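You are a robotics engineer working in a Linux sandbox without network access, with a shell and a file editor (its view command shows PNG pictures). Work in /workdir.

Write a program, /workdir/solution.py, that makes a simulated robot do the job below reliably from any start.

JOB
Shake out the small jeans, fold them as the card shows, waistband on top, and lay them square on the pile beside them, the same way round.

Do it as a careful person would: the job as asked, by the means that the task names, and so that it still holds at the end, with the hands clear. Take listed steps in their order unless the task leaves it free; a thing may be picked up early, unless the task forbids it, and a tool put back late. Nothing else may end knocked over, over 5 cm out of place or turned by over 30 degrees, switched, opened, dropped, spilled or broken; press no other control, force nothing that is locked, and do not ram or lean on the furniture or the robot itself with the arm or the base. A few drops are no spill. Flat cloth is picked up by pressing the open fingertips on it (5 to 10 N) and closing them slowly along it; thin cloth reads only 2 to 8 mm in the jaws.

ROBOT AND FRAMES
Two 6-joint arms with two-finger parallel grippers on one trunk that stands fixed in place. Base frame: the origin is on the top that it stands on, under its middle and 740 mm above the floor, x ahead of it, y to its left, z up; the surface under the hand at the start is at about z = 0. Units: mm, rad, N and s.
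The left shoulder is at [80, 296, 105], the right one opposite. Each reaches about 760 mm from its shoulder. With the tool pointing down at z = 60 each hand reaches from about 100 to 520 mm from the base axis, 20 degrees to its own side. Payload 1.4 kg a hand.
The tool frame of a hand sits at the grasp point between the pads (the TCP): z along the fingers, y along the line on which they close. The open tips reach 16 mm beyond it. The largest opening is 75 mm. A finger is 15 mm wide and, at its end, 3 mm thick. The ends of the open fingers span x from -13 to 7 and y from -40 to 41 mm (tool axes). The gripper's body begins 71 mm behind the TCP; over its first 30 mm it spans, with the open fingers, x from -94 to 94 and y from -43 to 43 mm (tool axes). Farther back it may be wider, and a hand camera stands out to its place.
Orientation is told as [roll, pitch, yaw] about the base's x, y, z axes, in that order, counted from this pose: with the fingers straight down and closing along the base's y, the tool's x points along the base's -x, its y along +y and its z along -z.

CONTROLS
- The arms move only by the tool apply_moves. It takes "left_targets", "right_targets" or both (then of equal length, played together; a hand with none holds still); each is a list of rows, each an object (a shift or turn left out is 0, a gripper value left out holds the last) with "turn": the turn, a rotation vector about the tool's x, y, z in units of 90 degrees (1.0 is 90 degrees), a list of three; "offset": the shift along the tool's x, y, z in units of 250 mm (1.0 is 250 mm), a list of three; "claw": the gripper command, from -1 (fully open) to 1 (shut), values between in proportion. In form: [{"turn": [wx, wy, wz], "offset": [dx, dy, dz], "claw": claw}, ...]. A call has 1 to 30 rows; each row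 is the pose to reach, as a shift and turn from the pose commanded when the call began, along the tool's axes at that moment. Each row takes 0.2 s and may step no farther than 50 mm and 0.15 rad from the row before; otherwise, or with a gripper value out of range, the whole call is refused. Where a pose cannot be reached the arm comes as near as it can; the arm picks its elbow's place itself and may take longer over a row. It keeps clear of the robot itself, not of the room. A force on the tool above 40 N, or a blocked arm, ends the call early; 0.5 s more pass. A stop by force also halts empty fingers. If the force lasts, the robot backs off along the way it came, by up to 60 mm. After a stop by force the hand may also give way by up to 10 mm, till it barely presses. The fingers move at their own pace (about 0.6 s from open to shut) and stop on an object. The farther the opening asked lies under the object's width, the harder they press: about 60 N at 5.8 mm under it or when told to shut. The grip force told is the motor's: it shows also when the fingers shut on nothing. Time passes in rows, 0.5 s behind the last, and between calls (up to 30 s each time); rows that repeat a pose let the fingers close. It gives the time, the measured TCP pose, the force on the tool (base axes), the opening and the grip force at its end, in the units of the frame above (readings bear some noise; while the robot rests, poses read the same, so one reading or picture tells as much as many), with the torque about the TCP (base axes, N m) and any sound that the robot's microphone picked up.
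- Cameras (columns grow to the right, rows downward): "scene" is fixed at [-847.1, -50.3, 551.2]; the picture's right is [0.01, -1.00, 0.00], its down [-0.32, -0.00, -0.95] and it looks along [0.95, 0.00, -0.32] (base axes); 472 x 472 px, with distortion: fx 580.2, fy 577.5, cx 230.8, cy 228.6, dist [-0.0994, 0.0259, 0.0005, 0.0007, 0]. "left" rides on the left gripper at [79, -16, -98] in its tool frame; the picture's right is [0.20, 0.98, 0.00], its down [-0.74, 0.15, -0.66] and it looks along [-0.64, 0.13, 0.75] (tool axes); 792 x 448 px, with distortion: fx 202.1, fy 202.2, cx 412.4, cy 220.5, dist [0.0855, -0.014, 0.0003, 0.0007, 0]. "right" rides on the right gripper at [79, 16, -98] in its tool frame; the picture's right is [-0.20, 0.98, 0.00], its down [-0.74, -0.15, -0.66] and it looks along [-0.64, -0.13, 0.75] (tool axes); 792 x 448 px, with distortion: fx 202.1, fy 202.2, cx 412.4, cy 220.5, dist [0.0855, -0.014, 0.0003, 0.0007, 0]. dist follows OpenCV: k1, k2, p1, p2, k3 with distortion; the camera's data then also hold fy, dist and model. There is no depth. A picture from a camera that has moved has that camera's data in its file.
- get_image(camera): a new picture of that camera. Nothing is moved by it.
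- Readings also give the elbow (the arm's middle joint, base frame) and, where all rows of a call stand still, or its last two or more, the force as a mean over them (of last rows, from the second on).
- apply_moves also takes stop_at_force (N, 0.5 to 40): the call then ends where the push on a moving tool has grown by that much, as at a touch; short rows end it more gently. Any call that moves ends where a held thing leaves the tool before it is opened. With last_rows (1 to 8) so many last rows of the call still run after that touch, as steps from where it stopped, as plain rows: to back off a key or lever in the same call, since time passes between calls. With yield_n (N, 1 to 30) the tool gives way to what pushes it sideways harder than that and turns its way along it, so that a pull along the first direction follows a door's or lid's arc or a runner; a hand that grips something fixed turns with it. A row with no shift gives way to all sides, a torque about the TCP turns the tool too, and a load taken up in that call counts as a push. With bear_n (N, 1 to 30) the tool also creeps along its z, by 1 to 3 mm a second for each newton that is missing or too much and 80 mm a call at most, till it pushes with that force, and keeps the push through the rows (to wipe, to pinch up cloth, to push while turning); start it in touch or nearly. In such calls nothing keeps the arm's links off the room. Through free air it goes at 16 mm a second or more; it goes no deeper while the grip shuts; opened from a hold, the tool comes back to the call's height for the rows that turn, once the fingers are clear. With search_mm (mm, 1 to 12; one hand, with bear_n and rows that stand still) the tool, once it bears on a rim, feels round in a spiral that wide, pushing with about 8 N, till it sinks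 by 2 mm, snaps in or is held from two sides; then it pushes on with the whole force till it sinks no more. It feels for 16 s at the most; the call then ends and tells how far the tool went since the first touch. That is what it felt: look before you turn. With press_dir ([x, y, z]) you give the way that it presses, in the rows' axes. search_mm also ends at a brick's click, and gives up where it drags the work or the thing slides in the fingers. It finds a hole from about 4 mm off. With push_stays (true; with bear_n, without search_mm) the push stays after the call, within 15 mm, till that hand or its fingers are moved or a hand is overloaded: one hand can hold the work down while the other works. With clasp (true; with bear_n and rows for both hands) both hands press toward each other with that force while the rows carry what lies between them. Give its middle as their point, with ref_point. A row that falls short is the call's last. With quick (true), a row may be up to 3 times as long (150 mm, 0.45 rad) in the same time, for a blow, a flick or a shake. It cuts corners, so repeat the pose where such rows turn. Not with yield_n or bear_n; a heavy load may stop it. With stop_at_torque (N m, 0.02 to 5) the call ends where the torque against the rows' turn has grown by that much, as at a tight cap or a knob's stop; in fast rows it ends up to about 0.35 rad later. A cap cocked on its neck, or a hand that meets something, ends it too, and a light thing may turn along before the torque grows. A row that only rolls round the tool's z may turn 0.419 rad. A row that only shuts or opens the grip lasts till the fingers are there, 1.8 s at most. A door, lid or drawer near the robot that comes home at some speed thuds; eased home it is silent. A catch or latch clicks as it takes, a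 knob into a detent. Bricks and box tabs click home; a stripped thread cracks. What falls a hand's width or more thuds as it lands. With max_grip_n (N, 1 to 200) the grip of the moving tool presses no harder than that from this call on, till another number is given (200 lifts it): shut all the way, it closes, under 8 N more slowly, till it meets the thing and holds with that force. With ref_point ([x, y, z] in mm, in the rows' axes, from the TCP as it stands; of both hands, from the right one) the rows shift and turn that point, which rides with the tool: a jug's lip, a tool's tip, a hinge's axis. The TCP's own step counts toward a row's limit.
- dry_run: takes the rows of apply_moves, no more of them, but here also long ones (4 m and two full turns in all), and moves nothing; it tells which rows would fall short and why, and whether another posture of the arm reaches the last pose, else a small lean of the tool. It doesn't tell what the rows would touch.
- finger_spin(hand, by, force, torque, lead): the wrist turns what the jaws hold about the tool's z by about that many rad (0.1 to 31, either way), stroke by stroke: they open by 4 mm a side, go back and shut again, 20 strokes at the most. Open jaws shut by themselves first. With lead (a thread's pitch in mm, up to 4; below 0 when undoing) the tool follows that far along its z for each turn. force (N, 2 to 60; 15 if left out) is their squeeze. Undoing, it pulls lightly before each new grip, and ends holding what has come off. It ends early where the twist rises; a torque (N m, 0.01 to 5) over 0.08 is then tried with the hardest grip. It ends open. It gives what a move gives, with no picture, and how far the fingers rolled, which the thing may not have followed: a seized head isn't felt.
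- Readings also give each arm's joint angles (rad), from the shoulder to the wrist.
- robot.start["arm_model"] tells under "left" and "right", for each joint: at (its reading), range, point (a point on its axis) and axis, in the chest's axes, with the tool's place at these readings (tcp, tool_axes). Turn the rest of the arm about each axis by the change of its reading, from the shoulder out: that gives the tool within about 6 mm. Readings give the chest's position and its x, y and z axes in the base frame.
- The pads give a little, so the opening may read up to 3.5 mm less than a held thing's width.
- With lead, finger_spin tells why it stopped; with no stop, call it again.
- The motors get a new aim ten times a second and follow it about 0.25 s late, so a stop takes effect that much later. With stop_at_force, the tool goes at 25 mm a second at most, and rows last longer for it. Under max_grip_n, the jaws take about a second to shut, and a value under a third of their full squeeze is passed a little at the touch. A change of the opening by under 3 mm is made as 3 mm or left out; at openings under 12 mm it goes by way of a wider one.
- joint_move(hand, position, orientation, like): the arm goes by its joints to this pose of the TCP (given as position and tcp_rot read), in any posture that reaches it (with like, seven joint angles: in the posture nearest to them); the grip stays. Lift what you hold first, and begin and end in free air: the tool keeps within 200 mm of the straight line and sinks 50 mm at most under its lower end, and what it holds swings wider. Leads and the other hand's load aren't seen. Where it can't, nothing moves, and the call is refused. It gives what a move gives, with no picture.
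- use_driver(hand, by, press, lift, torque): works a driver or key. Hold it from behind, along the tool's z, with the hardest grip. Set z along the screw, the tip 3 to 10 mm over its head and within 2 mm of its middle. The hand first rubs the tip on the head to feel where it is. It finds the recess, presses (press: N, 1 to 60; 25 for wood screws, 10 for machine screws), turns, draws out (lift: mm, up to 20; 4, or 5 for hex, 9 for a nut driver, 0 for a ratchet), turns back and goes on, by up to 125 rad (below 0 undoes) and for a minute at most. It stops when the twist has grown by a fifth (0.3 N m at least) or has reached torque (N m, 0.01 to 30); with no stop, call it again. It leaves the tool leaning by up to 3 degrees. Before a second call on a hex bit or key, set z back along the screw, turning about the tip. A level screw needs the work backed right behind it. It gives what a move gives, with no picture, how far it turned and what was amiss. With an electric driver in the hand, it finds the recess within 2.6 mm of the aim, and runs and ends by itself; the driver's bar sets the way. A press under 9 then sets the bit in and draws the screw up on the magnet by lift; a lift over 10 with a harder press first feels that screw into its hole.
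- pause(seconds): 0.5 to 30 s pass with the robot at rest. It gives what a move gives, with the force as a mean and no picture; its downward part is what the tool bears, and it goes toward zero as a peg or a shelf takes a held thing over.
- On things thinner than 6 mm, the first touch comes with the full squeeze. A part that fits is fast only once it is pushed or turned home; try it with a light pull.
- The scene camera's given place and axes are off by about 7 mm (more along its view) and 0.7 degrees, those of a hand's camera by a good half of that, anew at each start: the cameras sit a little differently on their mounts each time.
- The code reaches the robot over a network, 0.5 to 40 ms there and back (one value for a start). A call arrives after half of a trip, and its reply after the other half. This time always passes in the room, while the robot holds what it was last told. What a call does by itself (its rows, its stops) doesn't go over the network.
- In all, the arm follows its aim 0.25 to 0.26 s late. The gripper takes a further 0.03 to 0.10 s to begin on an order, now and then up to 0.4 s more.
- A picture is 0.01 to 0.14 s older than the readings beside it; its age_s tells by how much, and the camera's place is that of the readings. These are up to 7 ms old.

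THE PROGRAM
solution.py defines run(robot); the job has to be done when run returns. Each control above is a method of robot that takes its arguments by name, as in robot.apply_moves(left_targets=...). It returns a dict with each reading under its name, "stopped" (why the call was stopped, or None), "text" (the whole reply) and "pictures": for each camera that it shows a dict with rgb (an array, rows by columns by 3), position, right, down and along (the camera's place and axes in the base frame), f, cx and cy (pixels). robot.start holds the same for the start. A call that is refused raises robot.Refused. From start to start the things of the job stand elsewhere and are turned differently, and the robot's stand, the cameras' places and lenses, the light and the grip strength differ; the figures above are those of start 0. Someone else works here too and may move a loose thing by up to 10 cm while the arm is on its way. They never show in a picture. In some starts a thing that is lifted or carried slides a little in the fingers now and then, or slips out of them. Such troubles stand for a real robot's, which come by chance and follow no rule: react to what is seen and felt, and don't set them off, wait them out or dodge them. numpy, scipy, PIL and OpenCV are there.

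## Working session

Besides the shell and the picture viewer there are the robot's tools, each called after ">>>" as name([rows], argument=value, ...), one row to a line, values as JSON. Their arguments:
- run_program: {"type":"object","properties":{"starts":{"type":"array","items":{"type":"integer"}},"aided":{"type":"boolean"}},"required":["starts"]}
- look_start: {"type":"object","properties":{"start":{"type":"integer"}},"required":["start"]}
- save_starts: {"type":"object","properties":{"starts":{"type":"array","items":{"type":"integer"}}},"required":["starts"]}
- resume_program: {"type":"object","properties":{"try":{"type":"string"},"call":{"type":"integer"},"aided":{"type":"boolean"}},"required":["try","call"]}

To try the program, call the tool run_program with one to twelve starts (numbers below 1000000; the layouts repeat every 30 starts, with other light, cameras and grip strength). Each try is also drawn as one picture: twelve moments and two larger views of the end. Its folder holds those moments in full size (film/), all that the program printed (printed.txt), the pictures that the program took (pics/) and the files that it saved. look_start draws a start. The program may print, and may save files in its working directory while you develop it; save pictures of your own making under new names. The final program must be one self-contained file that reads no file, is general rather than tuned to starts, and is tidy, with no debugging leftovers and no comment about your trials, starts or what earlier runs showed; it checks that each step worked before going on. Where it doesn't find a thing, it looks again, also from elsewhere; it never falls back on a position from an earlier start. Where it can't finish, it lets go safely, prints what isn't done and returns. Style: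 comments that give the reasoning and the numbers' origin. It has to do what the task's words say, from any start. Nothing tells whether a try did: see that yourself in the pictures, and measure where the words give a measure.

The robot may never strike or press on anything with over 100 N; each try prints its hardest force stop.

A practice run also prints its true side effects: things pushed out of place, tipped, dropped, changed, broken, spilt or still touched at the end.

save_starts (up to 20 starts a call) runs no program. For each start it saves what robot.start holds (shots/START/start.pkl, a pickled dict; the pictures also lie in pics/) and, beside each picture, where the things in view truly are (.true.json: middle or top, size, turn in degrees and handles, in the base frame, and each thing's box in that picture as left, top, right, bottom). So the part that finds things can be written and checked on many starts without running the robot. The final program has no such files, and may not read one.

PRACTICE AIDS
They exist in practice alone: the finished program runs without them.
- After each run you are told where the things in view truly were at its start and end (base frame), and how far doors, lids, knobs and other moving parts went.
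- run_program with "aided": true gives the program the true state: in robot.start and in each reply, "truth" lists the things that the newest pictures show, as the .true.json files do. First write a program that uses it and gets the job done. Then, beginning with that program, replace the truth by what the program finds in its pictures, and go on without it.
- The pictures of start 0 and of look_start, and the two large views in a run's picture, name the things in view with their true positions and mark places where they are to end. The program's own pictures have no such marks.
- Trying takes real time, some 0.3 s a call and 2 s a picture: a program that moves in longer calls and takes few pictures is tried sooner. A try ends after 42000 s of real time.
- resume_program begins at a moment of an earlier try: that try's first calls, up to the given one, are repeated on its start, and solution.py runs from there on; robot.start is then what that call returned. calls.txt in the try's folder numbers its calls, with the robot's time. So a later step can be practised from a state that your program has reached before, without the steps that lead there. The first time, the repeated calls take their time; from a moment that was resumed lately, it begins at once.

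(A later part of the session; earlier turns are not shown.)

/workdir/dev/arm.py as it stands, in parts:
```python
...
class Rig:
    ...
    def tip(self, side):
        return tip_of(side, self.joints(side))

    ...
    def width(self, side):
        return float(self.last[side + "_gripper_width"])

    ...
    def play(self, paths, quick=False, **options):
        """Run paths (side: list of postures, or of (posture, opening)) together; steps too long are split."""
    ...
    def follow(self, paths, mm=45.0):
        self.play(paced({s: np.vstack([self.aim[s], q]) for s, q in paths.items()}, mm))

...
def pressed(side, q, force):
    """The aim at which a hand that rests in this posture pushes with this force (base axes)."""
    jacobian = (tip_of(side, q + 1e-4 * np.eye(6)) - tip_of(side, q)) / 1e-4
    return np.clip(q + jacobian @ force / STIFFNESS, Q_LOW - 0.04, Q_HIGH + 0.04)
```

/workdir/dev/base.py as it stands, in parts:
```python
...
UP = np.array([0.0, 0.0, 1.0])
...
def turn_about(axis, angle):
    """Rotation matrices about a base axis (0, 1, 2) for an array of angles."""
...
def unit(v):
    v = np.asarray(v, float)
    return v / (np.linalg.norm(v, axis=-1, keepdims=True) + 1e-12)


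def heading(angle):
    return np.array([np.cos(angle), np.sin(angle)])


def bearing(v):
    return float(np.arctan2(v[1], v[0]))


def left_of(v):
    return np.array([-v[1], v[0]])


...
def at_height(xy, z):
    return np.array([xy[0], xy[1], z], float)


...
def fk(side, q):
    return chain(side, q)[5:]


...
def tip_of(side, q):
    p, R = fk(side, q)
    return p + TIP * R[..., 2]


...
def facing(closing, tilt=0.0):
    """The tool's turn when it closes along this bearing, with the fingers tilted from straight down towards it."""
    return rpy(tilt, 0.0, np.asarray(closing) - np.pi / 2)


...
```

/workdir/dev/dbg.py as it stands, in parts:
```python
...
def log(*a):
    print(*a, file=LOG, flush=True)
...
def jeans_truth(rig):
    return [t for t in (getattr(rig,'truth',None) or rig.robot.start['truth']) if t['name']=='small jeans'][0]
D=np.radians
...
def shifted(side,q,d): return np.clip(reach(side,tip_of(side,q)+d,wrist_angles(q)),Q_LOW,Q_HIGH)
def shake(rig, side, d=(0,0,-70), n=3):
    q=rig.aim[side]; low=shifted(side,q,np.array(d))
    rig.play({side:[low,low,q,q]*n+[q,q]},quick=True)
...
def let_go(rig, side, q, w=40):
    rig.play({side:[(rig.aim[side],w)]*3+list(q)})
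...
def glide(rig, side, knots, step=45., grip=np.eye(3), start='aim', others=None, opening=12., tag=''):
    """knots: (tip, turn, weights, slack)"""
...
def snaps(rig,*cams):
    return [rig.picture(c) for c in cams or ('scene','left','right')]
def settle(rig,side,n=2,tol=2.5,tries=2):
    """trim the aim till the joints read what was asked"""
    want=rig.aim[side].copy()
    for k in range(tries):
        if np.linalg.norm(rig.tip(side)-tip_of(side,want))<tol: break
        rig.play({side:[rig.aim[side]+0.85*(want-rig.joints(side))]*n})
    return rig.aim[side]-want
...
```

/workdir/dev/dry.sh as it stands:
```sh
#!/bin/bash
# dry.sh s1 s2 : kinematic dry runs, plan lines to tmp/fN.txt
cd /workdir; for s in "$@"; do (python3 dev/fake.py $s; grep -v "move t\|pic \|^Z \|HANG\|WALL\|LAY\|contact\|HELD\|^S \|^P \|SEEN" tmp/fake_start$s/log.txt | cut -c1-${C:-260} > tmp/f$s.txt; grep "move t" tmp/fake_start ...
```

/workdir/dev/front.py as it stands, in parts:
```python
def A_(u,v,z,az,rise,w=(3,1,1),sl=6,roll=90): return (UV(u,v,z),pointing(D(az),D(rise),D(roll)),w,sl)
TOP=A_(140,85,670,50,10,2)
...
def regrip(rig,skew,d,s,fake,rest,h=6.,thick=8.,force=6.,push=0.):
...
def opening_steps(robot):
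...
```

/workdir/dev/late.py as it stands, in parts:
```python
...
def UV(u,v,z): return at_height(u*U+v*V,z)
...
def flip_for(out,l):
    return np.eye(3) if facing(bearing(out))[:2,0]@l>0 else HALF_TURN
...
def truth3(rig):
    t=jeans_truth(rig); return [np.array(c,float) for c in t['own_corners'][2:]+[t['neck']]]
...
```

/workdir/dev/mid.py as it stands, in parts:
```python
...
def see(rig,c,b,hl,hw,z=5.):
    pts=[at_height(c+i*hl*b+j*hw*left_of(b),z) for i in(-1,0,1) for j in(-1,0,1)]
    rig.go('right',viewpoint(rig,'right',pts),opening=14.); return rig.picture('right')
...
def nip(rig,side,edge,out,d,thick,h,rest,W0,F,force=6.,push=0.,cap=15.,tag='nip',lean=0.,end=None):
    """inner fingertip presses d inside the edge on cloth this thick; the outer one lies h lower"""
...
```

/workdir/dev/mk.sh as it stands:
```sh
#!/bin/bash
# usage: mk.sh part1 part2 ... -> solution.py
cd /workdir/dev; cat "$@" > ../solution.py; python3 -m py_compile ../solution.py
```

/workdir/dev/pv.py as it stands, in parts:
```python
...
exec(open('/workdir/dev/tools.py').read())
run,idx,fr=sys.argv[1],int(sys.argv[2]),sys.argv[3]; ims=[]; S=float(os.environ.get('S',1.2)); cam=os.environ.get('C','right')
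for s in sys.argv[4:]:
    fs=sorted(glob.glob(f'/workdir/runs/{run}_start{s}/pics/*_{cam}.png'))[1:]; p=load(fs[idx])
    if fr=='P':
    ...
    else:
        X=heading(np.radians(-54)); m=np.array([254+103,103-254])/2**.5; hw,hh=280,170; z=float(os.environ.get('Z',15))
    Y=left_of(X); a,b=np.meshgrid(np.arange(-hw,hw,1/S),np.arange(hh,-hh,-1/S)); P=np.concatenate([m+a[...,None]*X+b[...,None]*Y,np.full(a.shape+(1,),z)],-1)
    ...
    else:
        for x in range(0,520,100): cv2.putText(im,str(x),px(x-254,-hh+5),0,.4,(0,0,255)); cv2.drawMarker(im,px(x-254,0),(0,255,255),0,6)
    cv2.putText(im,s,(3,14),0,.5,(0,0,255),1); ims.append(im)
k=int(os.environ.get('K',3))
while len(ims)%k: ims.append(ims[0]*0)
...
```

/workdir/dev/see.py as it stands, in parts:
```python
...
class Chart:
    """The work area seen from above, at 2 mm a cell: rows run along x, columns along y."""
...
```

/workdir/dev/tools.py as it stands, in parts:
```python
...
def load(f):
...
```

```bash
cd /workdir && cat > dev/e17.py <<'E'

LAZ=D(-54); LX=heading(LAZ); LY=left_of(LX); L0=UV(254,103,0)[:2]; LEAN=D(33); GRIP=flip_for(LX,-LY)@turn_about(1,-LEAN)
def LP(x,z,y=0): return at_height(L0+(x-254)*LX+y*LY,z)
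def lane(k): k=np.array(k,float); return np.round([(k[:2]-L0)@LX+254,(k[:2]-L0)@LY,k[2]]).astype(int).tolist()
def CK(x,z,tilt,yaw=0,w=(6,.15,.15),sl=3,y=0): return (LP(x,z,y),facing(LAZ+D(yaw),D(-tilt)),w,sl)
def state(rig,tag,*cams):
    snaps(rig,*cams); t=jeans_truth(rig); log('S',tag,'tip',lane(rig.tip(side)),[lane(k) for k in t['own_corners']+[t['neck']]],[lane(k)[:2] for k in t['corners']],t['top_z'],rig.width(side))
def put_down(rig,kind):
    K=[A_(320,60,330,35,-50,.5,10),A_(390,5,230,45,-75),A_(445,-15,150,45,-85),A_(452,25,105,45,-90),A_(452,70,60,45,-95),A_(452,88,20,45,-95,(10,2,2),3)]
    if kind: K=[A_(200,80,480,35,-10,.5,12)]+K
    q,i=glide(rig,side,K,tag='put'); rig.follow({side:q[:i[-4]+1]},40); state(rig,'wall','left'); rig.follow({side:q[i[-4]:]},30); state(rig,'put','left')
def stroke(rig,on):
    a=rig.aim[side]; V3=at_height(V,0)
    if on: rig.play({side:[(a,30.),(shifted(side,a,V3*12-8*UP),50.)]+[pressed(side,shifted(side,a,V3*k-12*UP),-1.5*UP) for k in (24,36,48,60)]+[shifted(side,a,V3*60+k*UP) for k in (20,60)]+[shifted(side,a,V3*30+100*UP)]})
    else: rig.play({side:[(a,30.),(shifted(side,a,V3*14),60.),shifted(side,a,V3*18+6*UP)]+[shifted(side,a,V3*18+k*UP) for k in (30,65,100)]})
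def band_fit(ch,c,out,reach=150.):
    """the edge facing out near c: its +y end, its direction, its length"""
    P=ch.POINTS[ndimage.binary_opening(ch.denim,iterations=2)]
    for k in range(2):
        l=left_of(out); s,t=(P-c)@l,(P-c)@out; keep=(t>-70)&(t<45)&(abs(s)<reach); s,t=s[keep],t[keep]
        bins=np.arange(-40,41,5.); top=np.array([t[abs(s-x)<2.5].max(initial=-99) for x in bins]); ok=top>-99
        if ok.sum()<5: return c,out,(0,0)
        f=least_squares(lambda x:x[0]+x[1]*bins[ok]-top[ok],[0,0],loss='soft_l1',f_scale=1.5).x; c=c+f[0]*out; out=unit(out-f[1]*l)
    l=left_of(out); s,t=(P-c)@l,(P-c)@out; s=s[(t>-25)&(t<-6)&(abs(s)<100)]; ends=np.percentile(s,[1,99]); log(' band',top.round(),ends.round(),np.degrees(bearing(out)).round())
    return c,out,ends
def path(yaw,late,pull):
    return [CK(20,660,115,yaw),CK(130,590,100,yaw),CK(260-30*(1-pull),495,75,(yaw+late)/2),CK(380-50*(1-pull),392,45,late),CK(470-50*(1-pull),300,25,late),CK(510-35*(1-pull),238,10,late),
            CK(465,245,0),CK(390,220,-15),CK(300,145,-30),CK(255,70,-40),CK(240,28,-45,0,(10,2,2),1.5)]
def lay(rig,par,again):
    Kn=path(*par)
    q,i=glide(rig,side,[CK(300,170,-25,0,.5,8),CK(380,330,30,0,(2,.1,.1),8),CK(230,560,90,0,(2,.1,.1),8),Kn[0]] if again else [CK(420,150,10,0,(2,.1,.1),8),CK(350,340,35,0,(2,.1,.1),8),CK(220,580,95,0,(2,.1,.1),8),Kn[0]],tag='up',grip=GRIP.T); rig.follow({side:q})
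    if not again: shake(rig,side,n=2)
    q,i=glide(rig,side,Kn,tag='lay',grip=GRIP.T); rig.play({side:[q[0]]*3}); off=settle(rig,side,tries=1); state(rig,f'hang{par}','scene','left')
    q=q+off*np.linspace(1,.15,len(q))[:,None]
    rig.follow({side:q[:i[2]+1]},32); state(rig,'hem','left'); rig.follow({side:q[i[2]:i[5]+1]},34); state(rig,'mid','left'); rig.follow({side:q[i[5]:]},30); state(rig,'end','left')
def carry(rig,E,out,d,h,force,lean):
    m,v=rig.room.pile[:2]; top=rig.room.pile[4]; u=-left_of(v); F=flip_for(out,-LY); G=F@turn_about(1,-lean); T=lambda t,z,s=-12:at_height(m+v*t+u*s,top+z)
    C=lambda az,tilt:facing(az,D(-tilt))@G; a0,a1=bearing(out),bearing(v); g=lambda t,z:at_height(E-t*out,z); W=(1,4,1)
    rest=[(g(75,130),C(a0,20),W,5),(g(170,225),C(a0-.2,0),W,6),(g(250,325),C((a0+a1)/2,0),(.3,2,.3),6),(T(-120,245),C(a1,0),W,3),(T(-105,185),C(a1,15),W,2),(T(-40,135),C(a1,25),W,2),(T(35,95),C(a1,40),W,2),(T(80,55),C(a1,55),3,1.5),(T(98,22),C(a1,60),3,1.5)]
    back=-rest[-1][1][:,2]; rest+=[(rest[-1][0]+back*60+10*UP,C(a1,60),2,3),(rest[-1][0]+back*70+110*UP,C(a1,40),.3,6)]
    q,i=nip(rig,side,E,out,d,17.,h,rest,75.,F,force,tag='all',lean=lean,end=22.)
    def tell(tag,*c):
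        snaps(rig,*c); t=jeans_truth(rig); P=lambda k:np.round([(np.array(k[:2])-m)@v,(np.array(k[:2])-m)@u,k[2]-top]).astype(int).tolist()
        log('P',tag,'tip',P(rig.tip('right')),[P(k) for k in t['own_corners']+[t['neck']]],[P(k)[:2] for k in t['corners']],t['top_z']-top,rig.width(side))
    rig.follow({side:q[:i[3]+1]},32); off=settle(rig,side,tries=1); tell('over','left')
    q[i[3]:]+=off*np.linspace(1,0,len(q)-i[3])[:,None]
    rig.follow({side:q[i[3]:i[8]+1]},24); tell('down','left')
    rig.play({side:[(shifted(side,rig.aim[side],8*UP),42.)]*2}); rig.follow({side:q[i[8]+1:]},25); tell('free','left')
    see(rig,m,v,150,125,100.); log('END',jeans_truth(rig))
@guarded
def run(robot):
    rig,N,fake=opening_steps(robot); kind=N%3
    up=[[A_(300,70,340,35,-50,.5,10)],[A_(300,70,340,35,-50,.5,10),A_(190,80,500,35,-10,.5,12)],[A_(300,70,400,35,-40,.5,10),TOP]][kind]
    q=regrip(rig,D(10),28.,16.,fake,up); rig.follow({side:q})
    if kind: shake(rig,side,n=1)
    state(rig,'lift','left','scene'); put_down(rig,kind); stroke(rig,N//3%2)
    grips=[(28,7,60),(36,10,70),(62,0,50),(30,12,60)]
    for k in range(3):
        pic=see(rig,UV(400,20,0)[:2],U,130,110,15.); state(rig,'flat','left'); B,A,neck=truth3(rig); c=(neck*.5+(A+B)*.25)[:2]
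        c,out,ends=(UV(465,30,0)[:2],U,(-55,55)) if fake else band_fit(Chart(pic,14.),c,U)
        d,h,W0=grips[(N//6+N%2*2+k)%4]; E=c+left_of(out)*(ends[1]-34)
        q,i=nip(rig,side,E,out,d,9.,h+.01,[],W0,flip_for(out,-LY),7.,tag=f'top{d},{h}',lean=LEAN); rig.follow({side:list(q)+[shifted(side,q[-1],50*UP-at_height(out*15,0))]},30)
        state(rig,'nipped','left','right'); B,A,neck=truth3(rig)
        if fake or min(A[2],B[2])>55 and rig.width(side)>4.2: break
        rig.follow({side:[shifted(side,q[0],8*UP)]},30); let_go(rig,side,[q[-1],shifted(side,q[-1],50*UP)],60)
    pars=[(0,0,1),(-20,0,0),(20,-15,1),(0,15,0)]
    for j in range(2): lay(rig,pars[(N+j)%4],j)
    p,R=fk(side,rig.aim[side]); t=tip_of(side,rig.aim[side]); b=-at_height(LX,0); q,i=glide(rig,side,[(t+b*25+6*UP,R,3,2),(t+b*55+25*UP,R,3,2),(t+b*60+85*UP,R,.3,6)],tag='off')
    rig.play({side:[(shifted(side,rig.aim[side],8*UP),42.)]*2+list(q)})
    see(rig,LP(250,0,-10)[:2],LX,240,110,15.); state(rig,'free','left'); B,A,neck=truth3(rig); E=(neck*.3+(A+B)*.35)[:2]
    if fake: E=LP(240,0,0)[:2]
    carry(rig,E,-LX,28.,8.,8.,LEAN)
E
bash dev/mk.sh base.py plan.py arm.py vis.py see.py view.py cal.py dbg.py late.py mid.py front.py e17.py && C=420 bash dev/dry.sh 8 352 && tail -22 tmp/f8.txt && tail -22 tmp/f352.txt | head -9
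```

```text
 watch 0.3 [ 0.08 -0.54  0.44 -0.09  1.11 -2.  ] [261. 206. 426.]
 view [ 0.36 -0.28  0.71 -1.14 -0.52  1.32] [4.16] [225. -88. 246.]
 plan B right 2.0 tip err [0, 0, 0, 0, 0, 0, 0, 0] axes err [[3, 3, 4], [0, 0, 0], [0, 0, 0], [1, 1, 1], [0, 1, 1], [6, 4, 6], [9, 7, 10], [13, 6, 14]]
 plan lay right 3.2 tip err [0, 0, 0, 0, 0, 0, 0] axes err [[12, 6, 13], [15, 11, 18], [6, 5, 3], [3, 15, 15], [0, 2, 2], [2, 5, 5], [1, 6, 6]]
 plan back right 0.7 tip err [0, 0] axes err [[2, 6, 6], [2, 32, 32]]
 plan back right 0.9 tip err [0, 0] axes err [[0, 21, 21], [1, 12, 12]]
 regrip cost 0.3293435164899815
  open err [ -0.7  -0.9 -11. ] [-1.  -0.4  0.3]
 plan hoist right 0.7 tip err [0, 0, 0, 0] axes err [[0, 0, 0], [3, 2, 3], [9, 8, 12], [8, 6, 6]]
 plan put right 1.3 tip err [0, 0, 0, 0, 0, 0] axes err [[8, 5, 6], [9, 5, 11], [3, 3, 4], [0, 1, 0], [1, 3, 3], [1, 1, 1]]
 view [-0.21 -0.11 -0.2  -0.19 -0.45  1.21] [3.78] [ 307. -211.  412.]
 plan top28,7 right 0.3 tip err [0, 0, 0, 0, 0] axes err [[2, 3, 4], [0, 0, 0], [0, 0, 0], [0, 0, 0], [2, 1, 2]]
 plan up right 4.1 tip err [0, 0, 0, 0] axes err [[5, 10, 9], [17, 4, 17], [10, 10, 13], [4, 8, 9]]
 plan lay right 10.3 tip err [0, 0, 0, 0, 0, 0, 0, 0, 0, 0, 0] axes err [[3, 8, 8], [1, 9, 9], [13, 2, 13], [24, 29, 38], [4, 35, 35], [4, 25, 24], [1, 16, 16], [0, 3, 3], [0, 5, 5], [1, 7, 7], [2, 8, 7]]
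 plan up right 7.6 tip err [0, 0, 0, 0] axes err [[5, 6, 3], [14, 24, 27], [12, 8, 14], [9, 9, 13]]
 plan lay right 7.3 tip err [0, 0, 0, 0, 0, 0, 0, 0, 0, 0, 0] axes err [[7, 9, 11], [2, 11, 11], [3, 1, 3], [22, 4, 22], [5, 23, 24], [3, 19, 19], [2, 15, 15], [0, 3, 3], [1, 5, 5], [1, 7, 7], [2, 7, 7]]
 plan off right 0.3 tip err [0, 0, 0] axes err [[1, 1, 1], [3, 3, 5], [10, 5, 11]]
 view [ 0.91 -0.05 -0.39 -0.12 -0.44  1.07] [3.5] [ 84. -52. 431.]
 plan all right 6.0 tip err [0, 0, 0, 0, 0, 0, 0, 0, 0, 0, 0, 0, 0, 0, 0, 0] axes err [[4, 1, 4], [0, 0, 0], [0, 0, 0], [1, 0, 1], [1, 1, 1], [3, 3, 4], [1, 5, 5], [11, 3, 11], [17, 4, 17], [8, 2, 8], [7, 1, 7], [13, 1, 13], [17, 6, 18], [18, 6, 19], [24, 9, 26], [31, 1, 31]]
 view [-0.59  0.3  -0.81 -0.58 -0.49  1.39] [3.53] [ 429. -375.  487.]
END {'name': 'small jeans', 'centre': [217.0, -124.0, 19.0], 'corners': [[65.0, -23.0, 20.0], [230.0, -415.0, 10.0], [328.0, -378.0, 9.0], [272.0, -9.0, 30.0]], 'top_z': 74.0, 'own_corners': [[230.0, -415.0, 10.0], [313.0, -148.0, 5.0], [301.0, -153.0, 8.0], [206.0, -82.0, 2.0]], 'lies_open': 0.39, 'neck': [288.0, -58.0, 3.0], 'box': [241, -20, 728, 105]}
108 move t 163.4 wall 28 | tip [520, -458, 421] F [-1.0, -0.4, 0.3] w 14.0 
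 watch 0.3 [ 0.07 -0.52  0.4  -0.09  1.11 -2.  ] [260. 206. 426.]
 view [ 0.29 -0.07  0.55 -1.13 -0.8   1.26] [4.13] [ 259. -100.  267.]
 plan B right 1.9 tip err [0, 0, 0, 0, 0, 0, 0, 0] axes err [[3, 3, 4], [0, 0, 0], [0, 0, 0], [1, 1, 1], [0, 1, 1], [6, 4, 5], [9, 7, 10], [12, 6, 14]]
 plan lay right 3.2 tip err [0, 0, 0, 0, 0, 0, 0] axes err [[11, 6, 13], [15, 11, 18], [6, 5, 3], [3, 15, 15], [0, 2, 2], [2, 5, 5], [1, 6, 6]]
 plan back right 0.7 tip err [0, 0] axes err [[2, 6, 6], [2, 32, 32]]
 plan back right 0.9 tip err [0, 0] axes err [[0, 21, 21], [1, 12, 12]]
 regrip cost 0.40227870973820945
  open err [ -0.7  -0.9 -11. ] [-0.6  0.  -0.7]
 plan hoist right 2.9 tip err [0, 0, 0, 0, 0] axes err [[0, 1, 1], [3, 2, 3], [10, 9, 12], [2, 3, 3], [16, 5, 17]]
```

>>> run_program(starts=[8,42,78,112,144,175,190,210,248,282,318,352], aided=true)

```text
start 8: the program ran to its end; ended at 209 s after 129 calls; force stops 0; side effects: none; picture: runs/023_start8/film.png
truly, at the start (base frame, mm): small jeans middle [217.0, -124.0, 19.0], its own corners (two of the hem, then the upper outer ends) [[230.0, -415.0, 10.0], [313.0, -148.0, 5.0], [301.0, -153.0, 8.0], [206.0, -82.0, 2.0]], the middle of its top edge [288.0, -58.0, 3.0], 39% lying open; folded small jeans middle [529.0, -516.0, 64.0], turned -45.0 degrees; folded small jeans middle [520.0, -519.0, 39.0], turned -44.0 degrees; jeans folding card middle [588.0, -82.0, 133.0], turned -44.0 degrees; folded small jeans middle [531.0, -516.0, 13.0], turned -46.0 degrees
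truly, at the end (base frame, mm): small jeans middle [517.0, -505.0, 94.0], its own corners (two of the hem, then the upper outer ends) [[527.0, -603.0, 82.0], [545.0, -586.0, 80.0], [630.0, -451.0, 103.0], [616.0, -470.0, 123.0]], the middle of its top edge [558.0, -382.0, 108.0], 21% lying open; folded small jeans middle [529.0, -516.0, 64.0], turned -45.0 degrees; folded small jeans middle [520.0, -519.0, 39.0], turned -44.0 degrees; folded small jeans middle [531.0, -516.0, 13.0], turned -46.0 degrees

start 42: the program ran to its end; ended at 196 s after 117 calls; force stops 0; side effects: none; picture: runs/023_start42/film.png
truly, at the start (base frame, mm): small jeans middle [217.0, -128.0, 19.0], its own corners (two of the hem, then the upper outer ends) [[225.0, -419.0, 10.0], [312.0, -153.0, 5.0], [301.0, -158.0, 8.0], [207.0, -86.0, 2.0]], the middle of its top edge [290.0, -63.0, 3.0], 39% lying open; folded small jeans middle [529.0, -516.0, 64.0], turned -45.0 degrees; folded small jeans middle [520.0, -519.0, 39.0], turned -44.0 degrees; folded small jeans middle [531.0, -516.0, 13.0], turned -46.0 degrees; jeans folding card middle [578.0, -46.0, 133.0], turned -45.0 degrees
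truly, at the end (base frame, mm): small jeans middle [402.0, -412.0, 41.0], its own corners (two of the hem, then the upper outer ends) [[336.0, -185.0, 8.0], [274.0, -202.0, 16.0], [613.0, -455.0, 90.0], [615.0, -482.0, 95.0]], the middle of its top edge [586.0, -366.0, 98.0], 41% lying open; folded small jeans middle [529.0, -516.0, 64.0], turned -45.0 degrees; folded small jeans middle [520.0, -519.0, 39.0], turned -44.0 degrees; folded small jeans middle [531.0, -516.0, 13.0], turned -46.0 degrees; jeans folding card middle [578.0, -46.0, 133.0], turned -45.0 degrees

start 78: the program ran to its end; ended at 217 s after 132 calls; force stops 0; side effects: none; picture: runs/023_start78/film.png
truly, at the start (base frame, mm): small jeans middle [207.0, -163.0, 19.0], its own corners (two of the hem, then the upper outer ends) [[234.0, -453.0, 10.0], [304.0, -182.0, 5.0], [293.0, -188.0, 8.0], [194.0, -122.0, 2.0]], the middle of its top edge [275.0, -94.0, 3.0], 39% lying open; folded small jeans middle [494.0, -481.0, 64.0], turned -45.0 degrees; folded small jeans middle [484.0, -484.0, 39.0], turned -44.0 degrees; folded small jeans middle [495.0, -481.0, 13.0], turned -46.0 degrees; jeans folding card middle [532.0, -3.0, 133.0], turned -45.0 degrees
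truly, at the end (base frame, mm): small jeans middle [480.0, -466.0, 97.0], its own corners (two of the hem, then the upper outer ends) [[455.0, -531.0, 80.0], [456.0, -496.0, 81.0], [592.0, -413.0, 110.0], [561.0, -398.0, 120.0]], the middle of its top edge [508.0, -368.0, 98.0], 21% lying open; folded small jeans middle [494.0, -481.0, 64.0], turned -45.0 degrees; jeans folding card middle [532.0, -3.0, 133.0], turned -45.0 degrees; folded small jeans middle [484.0, -484.0, 39.0], turned -44.0 degrees; folded small jeans middle [495.0, -481.0, 13.0], turned -46.0 degrees

start 112: the program ran to its end; ended at 213 s after 132 calls; force stops 0; side effects: none; picture: runs/023_start112/film.png
truly, at the start (base frame, mm): small jeans middle [228.0, -111.0, 19.0], its own corners (two of the hem, then the upper outer ends) [[234.0, -402.0, 10.0], [323.0, -138.0, 5.0], [312.0, -142.0, 8.0], [219.0, -70.0, 2.0]], the middle of its top edge [301.0, -47.0, 3.0], 39% lying open; folded small jeans middle [494.0, -481.0, 64.0], turned -45.0 degrees; folded small jeans middle [484.0, -484.0, 39.0], turned -44.0 degrees; jeans folding card middle [532.0, -91.0, 133.0], turned -49.0 degrees; folded small jeans middle [495.0, -481.0, 13.0], turned -46.0 degrees
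truly, at the end (base frame, mm): small jeans middle [491.0, -485.0, 96.0], its own corners (two of the hem, then the upper outer ends) [[458.0, -525.0, 79.0], [487.0, -487.0, 80.0], [586.0, -416.0, 108.0], [545.0, -426.0, 123.0]], the middle of its top edge [526.0, -371.0, 120.0], 21% lying open; folded small jeans middle [494.0, -481.0, 64.0], turned -45.0 degrees; folded small jeans middle [484.0, -484.0, 39.0], turned -44.0 degrees; folded small jeans middle [495.0, -481.0, 13.0], turned -46.0 degrees; jeans folding card middle [532.0, -91.0, 133.0], turned -49.0 degrees

start 144: the program ran to its end; ended at 214 s after 132 calls; force stops 0; side effects: none; picture: runs/023_start144/film.png
truly, at the start (base frame, mm): small jeans middle [217.0, -162.0, 19.0], its own corners (two of the hem, then the upper outer ends) [[269.0, -448.0, 10.0], [316.0, -172.0, 5.0], [305.0, -179.0, 8.0], [201.0, -122.0, 2.0]], the middle of its top edge [279.0, -87.0, 3.0], 39% lying open; folded small jeans middle [494.0, -481.0, 64.0], turned -45.0 degrees; jeans folding card middle [530.0, -110.0, 133.0], turned -50.0 degrees; folded small jeans middle [484.0, -484.0, 39.0], turned -44.0 degrees; folded small jeans middle [495.0, -481.0, 13.0], turned -46.0 degrees
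truly, at the end (base frame, mm): small jeans middle [498.0, -476.0, 95.0], its own corners (two of the hem, then the upper outer ends) [[491.0, -489.0, 79.0], [489.0, -439.0, 79.0], [598.0, -408.0, 123.0], [565.0, -410.0, 134.0]], the middle of its top edge [519.0, -354.0, 81.0], 24% lying open; folded small jeans middle [494.0, -481.0, 64.0], turned -45.0 degrees; folded small jeans middle [484.0, -484.0, 39.0], turned -44.0 degrees; folded small jeans middle [495.0, -481.0, 13.0], turned -46.0 degrees; jeans folding card middle [530.0, -110.0, 133.0], turned -50.0 degrees

start 175: the program ran to its end; ended at 223 s after 131 calls; force stops 0; side effects: none; picture: runs/023_start175/film.png
truly, at the start (base frame, mm): small jeans middle [253.0, -143.0, 19.0], its own corners (two of the hem, then the upper outer ends) [[298.0, -430.0, 10.0], [351.0, -156.0, 5.0], [341.0, -162.0, 8.0], [239.0, -102.0, 2.0]], the middle of its top edge [317.0, -69.0, 3.0], 39% lying open; folded small jeans middle [494.0, -481.0, 64.0], turned -45.0 degrees; folded small jeans middle [484.0, -484.0, 39.0], turned -44.0 degrees; folded small jeans middle [495.0, -481.0, 13.0], turned -46.0 degrees; jeans folding card middle [540.0, -47.0, 133.0], turned -50.0 degrees
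truly, at the end (base frame, mm): small jeans middle [493.0, -474.0, 95.0], its own corners (two of the hem, then the upper outer ends) [[478.0, -537.0, 78.0], [506.0, -479.0, 80.0], [600.0, -405.0, 105.0], [558.0, -430.0, 129.0]], the middle of its top edge [538.0, -364.0, 122.0], 21% lying open; folded small jeans middle [494.0, -481.0, 64.0], turned -45.0 degrees; folded small jeans middle [484.0, -484.0, 39.0], turned -44.0 degrees; folded small jeans middle [495.0, -481.0, 13.0], turned -46.0 degrees; jeans folding card middle [540.0, -47.0, 133.0], turned -50.0 degrees

start 190: the program ran to its end; ended at 193 s after 117 calls; force stops 0; side effects: none; picture: runs/023_start190/film.png
truly, at the start (base frame, mm): small jeans middle [197.0, -152.0, 19.0], its own corners (two of the hem, then the upper outer ends) [[236.0, -440.0, 10.0], [295.0, -167.0, 5.0], [284.0, -173.0, 8.0], [183.0, -111.0, 2.0]], the middle of its top edge [263.0, -80.0, 3.0], 39% lying open; folded small jeans middle [494.0, -481.0, 64.0], turned -45.0 degrees; folded small jeans middle [484.0, -484.0, 39.0], turned -44.0 degrees; folded small jeans middle [495.0, -481.0, 13.0], turned -46.0 degrees; jeans folding card middle [477.0, 41.0, 133.0], turned -43.0 degrees
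truly, at the end (base frame, mm): small jeans middle [428.0, -424.0, 66.0], its own corners (two of the hem, then the upper outer ends) [[498.0, -541.0, 78.0], [239.0, -173.0, 9.0], [561.0, -364.0, 99.0], [571.0, -396.0, 116.0]], the middle of its top edge [505.0, -403.0, 149.0], 43% lying open; folded small jeans middle [494.0, -481.0, 64.0], turned -45.0 degrees; folded small jeans middle [484.0, -484.0, 39.0], turned -44.0 degrees; jeans folding card middle [477.0, 41.0, 133.0], turned -43.0 degrees; folded small jeans middle [495.0, -481.0, 13.0], turned -46.0 degrees

start 210: the program ran to its end; ended at 192 s after 116 calls; force stops 0; side effects: none; picture: runs/023_start210/film.png
truly, at the start (base frame, mm): small jeans middle [211.0, -97.0, 19.0], its own corners (two of the hem, then the upper outer ends) [[241.0, -387.0, 9.0], [308.0, -116.0, 5.0], [297.0, -121.0, 8.0], [198.0, -57.0, 2.0]], the middle of its top edge [279.0, -27.0, 3.0], 39% lying open; folded small jeans middle [459.0, -445.0, 64.0], turned -45.0 degrees; folded small jeans middle [449.0, -448.0, 39.0], turned -44.0 degrees; folded small jeans middle [460.0, -445.0, 13.0], turned -46.0 degrees; jeans folding card middle [509.0, -61.0, 133.0], turned -51.0 degrees
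truly, at the end (base frame, mm): small jeans middle [461.0, -432.0, 97.0], its own corners (two of the hem, then the upper outer ends) [[450.0, -488.0, 78.0], [480.0, -431.0, 79.0], [497.0, -283.0, 101.0], [554.0, -381.0, 131.0]], the middle of its top edge [448.0, -327.0, 133.0], 26% lying open; folded small jeans middle [459.0, -445.0, 64.0], turned -45.0 degrees; folded small jeans middle [449.0, -448.0, 39.0], turned -44.0 degrees; folded small jeans middle [460.0, -445.0, 13.0], turned -46.0 degrees; jeans folding card middle [509.0, -61.0, 133.0], turned -51.0 degrees

start 248: the program ran to its end; ended at 201 s after 116 calls; force stops 0; side effects: none; picture: runs/023_start248/film.png
truly, at the start (base frame, mm): small jeans middle [217.0, -124.0, 19.0], its own corners (two of the hem, then the upper outer ends) [[230.0, -415.0, 10.0], [313.0, -148.0, 5.0], [301.0, -153.0, 8.0], [206.0, -82.0, 2.0]], the middle of its top edge [288.0, -58.0, 3.0], 39% lying open; folded small jeans middle [529.0, -516.0, 64.0], turned -45.0 degrees; folded small jeans middle [520.0, -519.0, 39.0], turned -44.0 degrees; jeans folding card middle [588.0, -82.0, 133.0], turned -44.0 degrees; folded small jeans middle [531.0, -516.0, 13.0], turned -46.0 degrees
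truly, at the end (base frame, mm): small jeans middle [482.0, -465.0, 79.0], its own corners (two of the hem, then the upper outer ends) [[371.0, -193.0, 11.0], [466.0, -484.0, 89.0], [618.0, -450.0, 93.0], [598.0, -449.0, 122.0]], the middle of its top edge [579.0, -389.0, 98.0], 38% lying open; folded small jeans middle [529.0, -516.0, 64.0], turned -45.0 degrees; folded small jeans middle [520.0, -519.0, 39.0], turned -44.0 degrees; folded small jeans middle [531.0, -516.0, 13.0], turned -46.0 degrees

start 282: the program ran to its end; ended at 222 s after 146 calls; force stops 0; side effects: none; picture: runs/023_start282/film.png
truly, at the start (base frame, mm): small jeans middle [217.0, -128.0, 19.0], its own corners (two of the hem, then the upper outer ends) [[225.0, -419.0, 10.0], [312.0, -153.0, 5.0], [301.0, -158.0, 8.0], [207.0, -86.0, 2.0]], the middle of its top edge [290.0, -63.0, 3.0], 39% lying open; folded small jeans middle [529.0, -516.0, 64.0], turned -45.0 degrees; folded small jeans middle [520.0, -519.0, 39.0], turned -44.0 degrees; folded small jeans middle [531.0, -516.0, 13.0], turned -46.0 degrees; jeans folding card middle [578.0, -46.0, 133.0], turned -45.0 degrees
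truly, at the end (base frame, mm): small jeans middle [455.0, -429.0, 54.0], its own corners (two of the hem, then the upper outer ends) [[372.0, -313.0, 6.0], [346.0, -216.0, 13.0], [604.0, -448.0, 79.0], [641.0, -441.0, 118.0]], the middle of its top edge [575.0, -383.0, 102.0], 39% lying open; folded small jeans middle [529.0, -516.0, 64.0], turned -45.0 degrees; folded small jeans middle [520.0, -519.0, 39.0], turned -44.0 degrees; folded small jeans middle [531.0, -516.0, 13.0], turned -46.0 degrees

start 318: the program ran to its end; ended at 209 s after 120 calls; force stops 0; side effects: none; picture: runs/023_start318/film.png
truly, at the start (base frame, mm): small jeans middle [207.0, -163.0, 19.0], its own corners (two of the hem, then the upper outer ends) [[234.0, -453.0, 10.0], [304.0, -182.0, 5.0], [293.0, -188.0, 8.0], [194.0, -122.0, 2.0]], the middle of its top edge [275.0, -94.0, 3.0], 39% lying open; folded small jeans middle [494.0, -481.0, 64.0], turned -45.0 degrees; folded small jeans middle [484.0, -484.0, 39.0], turned -44.0 degrees; folded small jeans middle [495.0, -481.0, 13.0], turned -46.0 degrees; jeans folding card middle [532.0, -3.0, 133.0], turned -45.0 degrees
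truly, at the end (base frame, mm): small jeans middle [405.0, -387.0, 52.0], its own corners (two of the hem, then the upper outer ends) [[340.0, -158.0, 9.0], [355.0, -193.0, 34.0], [590.0, -353.0, 83.0], [558.0, -405.0, 107.0]], the middle of its top edge [533.0, -346.0, 109.0], 38% lying open; folded small jeans middle [494.0, -481.0, 64.0], turned -45.0 degrees; folded small jeans middle [484.0, -484.0, 39.0], turned -44.0 degrees; jeans folding card middle [532.0, -3.0, 133.0], turned -45.0 degrees; folded small jeans middle [495.0, -481.0, 13.0], turned -46.0 degrees

start 352: the program ran to its end; ended at 203 s after 118 calls; force stops 0; side effects: none; picture: runs/023_start352/film.png
truly, at the start (base frame, mm): small jeans middle [228.0, -111.0, 19.0], its own corners (two of the hem, then the upper outer ends) [[234.0, -402.0, 10.0], [323.0, -138.0, 5.0], [312.0, -142.0, 8.0], [219.0, -70.0, 2.0]], the middle of its top edge [301.0, -47.0, 3.0], 39% lying open; folded small jeans middle [494.0, -481.0, 64.0], turned -45.0 degrees; folded small jeans middle [484.0, -484.0, 39.0], turned -44.0 degrees; jeans folding card middle [532.0, -91.0, 133.0], turned -49.0 degrees; folded small jeans middle [495.0, -481.0, 13.0], turned -46.0 degrees
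truly, at the end (base frame, mm): small jeans middle [385.0, -376.0, 49.0], its own corners (two of the hem, then the upper outer ends) [[309.0, -116.0, 9.0], [339.0, -179.0, 33.0], [597.0, -394.0, 91.0], [547.0, -428.0, 105.0]], the middle of its top edge [531.0, -357.0, 112.0], 39% lying open; folded small jeans middle [494.0, -481.0, 64.0], turned -45.0 degrees; folded small jeans middle [484.0, -484.0, 39.0], turned -44.0 degrees; folded small jeans middle [495.0, -481.0, 13.0], turned -46.0 degrees
```

```bash
cd /workdir; ls runs/023_start8/pics | wc -l; for s in 8 42 78 112 144 175 190 210 248 282 318 352; do echo "== $s: $(grep -E "^HELD (both|top|all)" runs/023_start$s/log.txt | sed 's/HELD //; s/ tilt.*//; s/  */ /g' | tr '\n' ';')"; done; cat > dev/tagpics.py <<'E'
# tagpics.py RUN tag cam nth start... -> prints the picture files taken just before the nth log line starting with tag
import sys,glob
def tagged(run,s,tag,cam,nth):
    d=f'/workdir/runs/{run}_start{s}'; fs=sorted(glob.glob(f'{d}/pics/*_{cam}.png'))[1:]; k=-1; out=[]
    for l in open(d+'/log.txt'):
        if f' pic {cam}' in l: k+=1
        if l.startswith(tag): out.append(fs[k])
    return out[nth] if -len(out)<=nth<len(out) else None
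if __name__=='__main__':
    for s in sys.argv[5:]: print(tagged(sys.argv[1],s,sys.argv[2],sys.argv[3],int(sys.argv[4])))
E
python3 - <<'E'
s=open('/workdir/dev/pv.py').read()
s=s.replace("run,idx,fr=sys.argv[1],int(sys.argv[2]),sys.argv[3]","from tagpics import tagged\nrun,specs,fr=sys.argv[1],sys.argv[2].split(','),sys.argv[3]")
s=s.replace("for s in sys.argv[4:]:\n    fs=sorted(glob.glob(f'/workdir/runs/{run}_start{s}/pics/*_{cam}.png'))[1:]; p=load(fs[idx])","for s,spec in [(s,p) for s in sys.argv[4:] for p in specs]:\n    tag,nth,cam=(spec.split(':')+['right'])[:3]; f=tagged(run,s,tag,cam,int(nth))\n    if f is None: ims.append(None); continue\n    p=load(f)")
s=s.replace("m=np.array([254+103,103-254])/2**.5; hw,hh=280,170;","x0,x1,hh=map(int,os.environ.get('B','-26,534,150').split(',')); xm=(x0+x1)/2; hw=(x1-x0)/2; m=np.array([254+103,103-254])/2**.5+(xm-254)*X;").replace("px(x-254,","px(x-xm,")
s=s.replace("k=int(os.environ.get('K',3))","k=int(os.environ.get('K',3)); z=[i for i in ims if i is not None][0]*0; ims=[z if i is None else i for i in ims]").replace("cv2.putText(im,s,","cv2.putText(im,s+' '+spec,")
open('/workdir/dev/pv.py','w').write(s)
E
A="8 42 78 112 144 175 190 210 248 282 318 352"; G=1.15 S=1.1 B=160,540,150 python3 dev/pv.py 023 "S flat:0" L $A;  O=b G=1.15 S=.85 python3 dev/pv.py 023 "S free:0" L $A
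```

```text
112
== 8: both 7.3 err [ 5.3 0.2 -1. ];top28,7 6.3 err [11.3 1.2 -1.6];top36,10 4.6 err [11.1 2.9 -1.5];all 12.9 err [11. -0.4 -2.7];
== 42: both 8.0 err [ 4.6 -0.7 -1.9];top62,0 10.0 err [ 4.3 -0.9 -1.2];all 6.5 err [ 8.6 9.7 -10.3];
== 78: both 5.4 err [ 2.6 0.3 -1.6];top28,7 4.2 err [ 4.4 -2.8 -3.1];top36,10 7.8 err [11.8 1.6 1.1];all 9.4 err [ 8.8 -2.6 -1.9];
== 112: both 7.3 err [ 3.8 -0.9 2.8];top62,0 8.2 err [10.2 3.8 2.6];top30,12 5.6 err [7.4 0.7 4.7];all 11.6 err [10.2 0.2 0.9];
== 144: both 8.0 err [ 4.6 -1.5 -0.7];top28,7 3.4 err [9. 3.5 0.4];top36,10 8.0 err [9. 3.2 2.9];all 12.6 err [ 7.3 -6.6 3.3];
== 175: both 9.8 err [3. 0.8 0.3];top62,0 4.5 err [ 4.5 0.1 -2. ];top30,12 7.0 err [ 9.8 1.1 -1.9];all 13.9 err [ 6.8 1.6 -2.2];
== 190: both 8.9 err [ 4.8 -0.2 -0.2];top36,10 8.4 err [10. 4.1 4.4];all 8.1 err [ 9.4 1.9 -5. ];
== 210: both 7.1 err [ 4.6 -0.5 -2.7];top30,12 6.0 err [10.4 1.7 -1.2];all 9.2 err [ 6. 6. -6.5];
== 248: both 7.4 err [ 6.5 -0.9 -1.4];top36,10 8.3 err [ 1.8 1.2 -0.1];all 12.2 err [ 6.2 2.5 -1.8];
== 282: both 7.6 err [4.5 0.5 0.7];top30,12 4.6 err [14.8 -2.1 -7.2];top28,7 1.7 err [11.4 -4.7 -6.5];top36,10 1.9 err [11.1 -3.4 -7.5];all 8.5 err [17.5 1.3 -5.7];
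== 318: both 8.3 err [ 5.1 1.1 -1.1];top36,10 8.8 err [2.7 1.5 2.5];all 9.8 err [ 1.1 1.5 -2.1];
== 352: both 8.4 err [ 4.7 -0.1 0.6];top30,12 8.0 err [7.6 1.5 6.4];all 9.6 err [ 3.1 -4.2 1.7];
```

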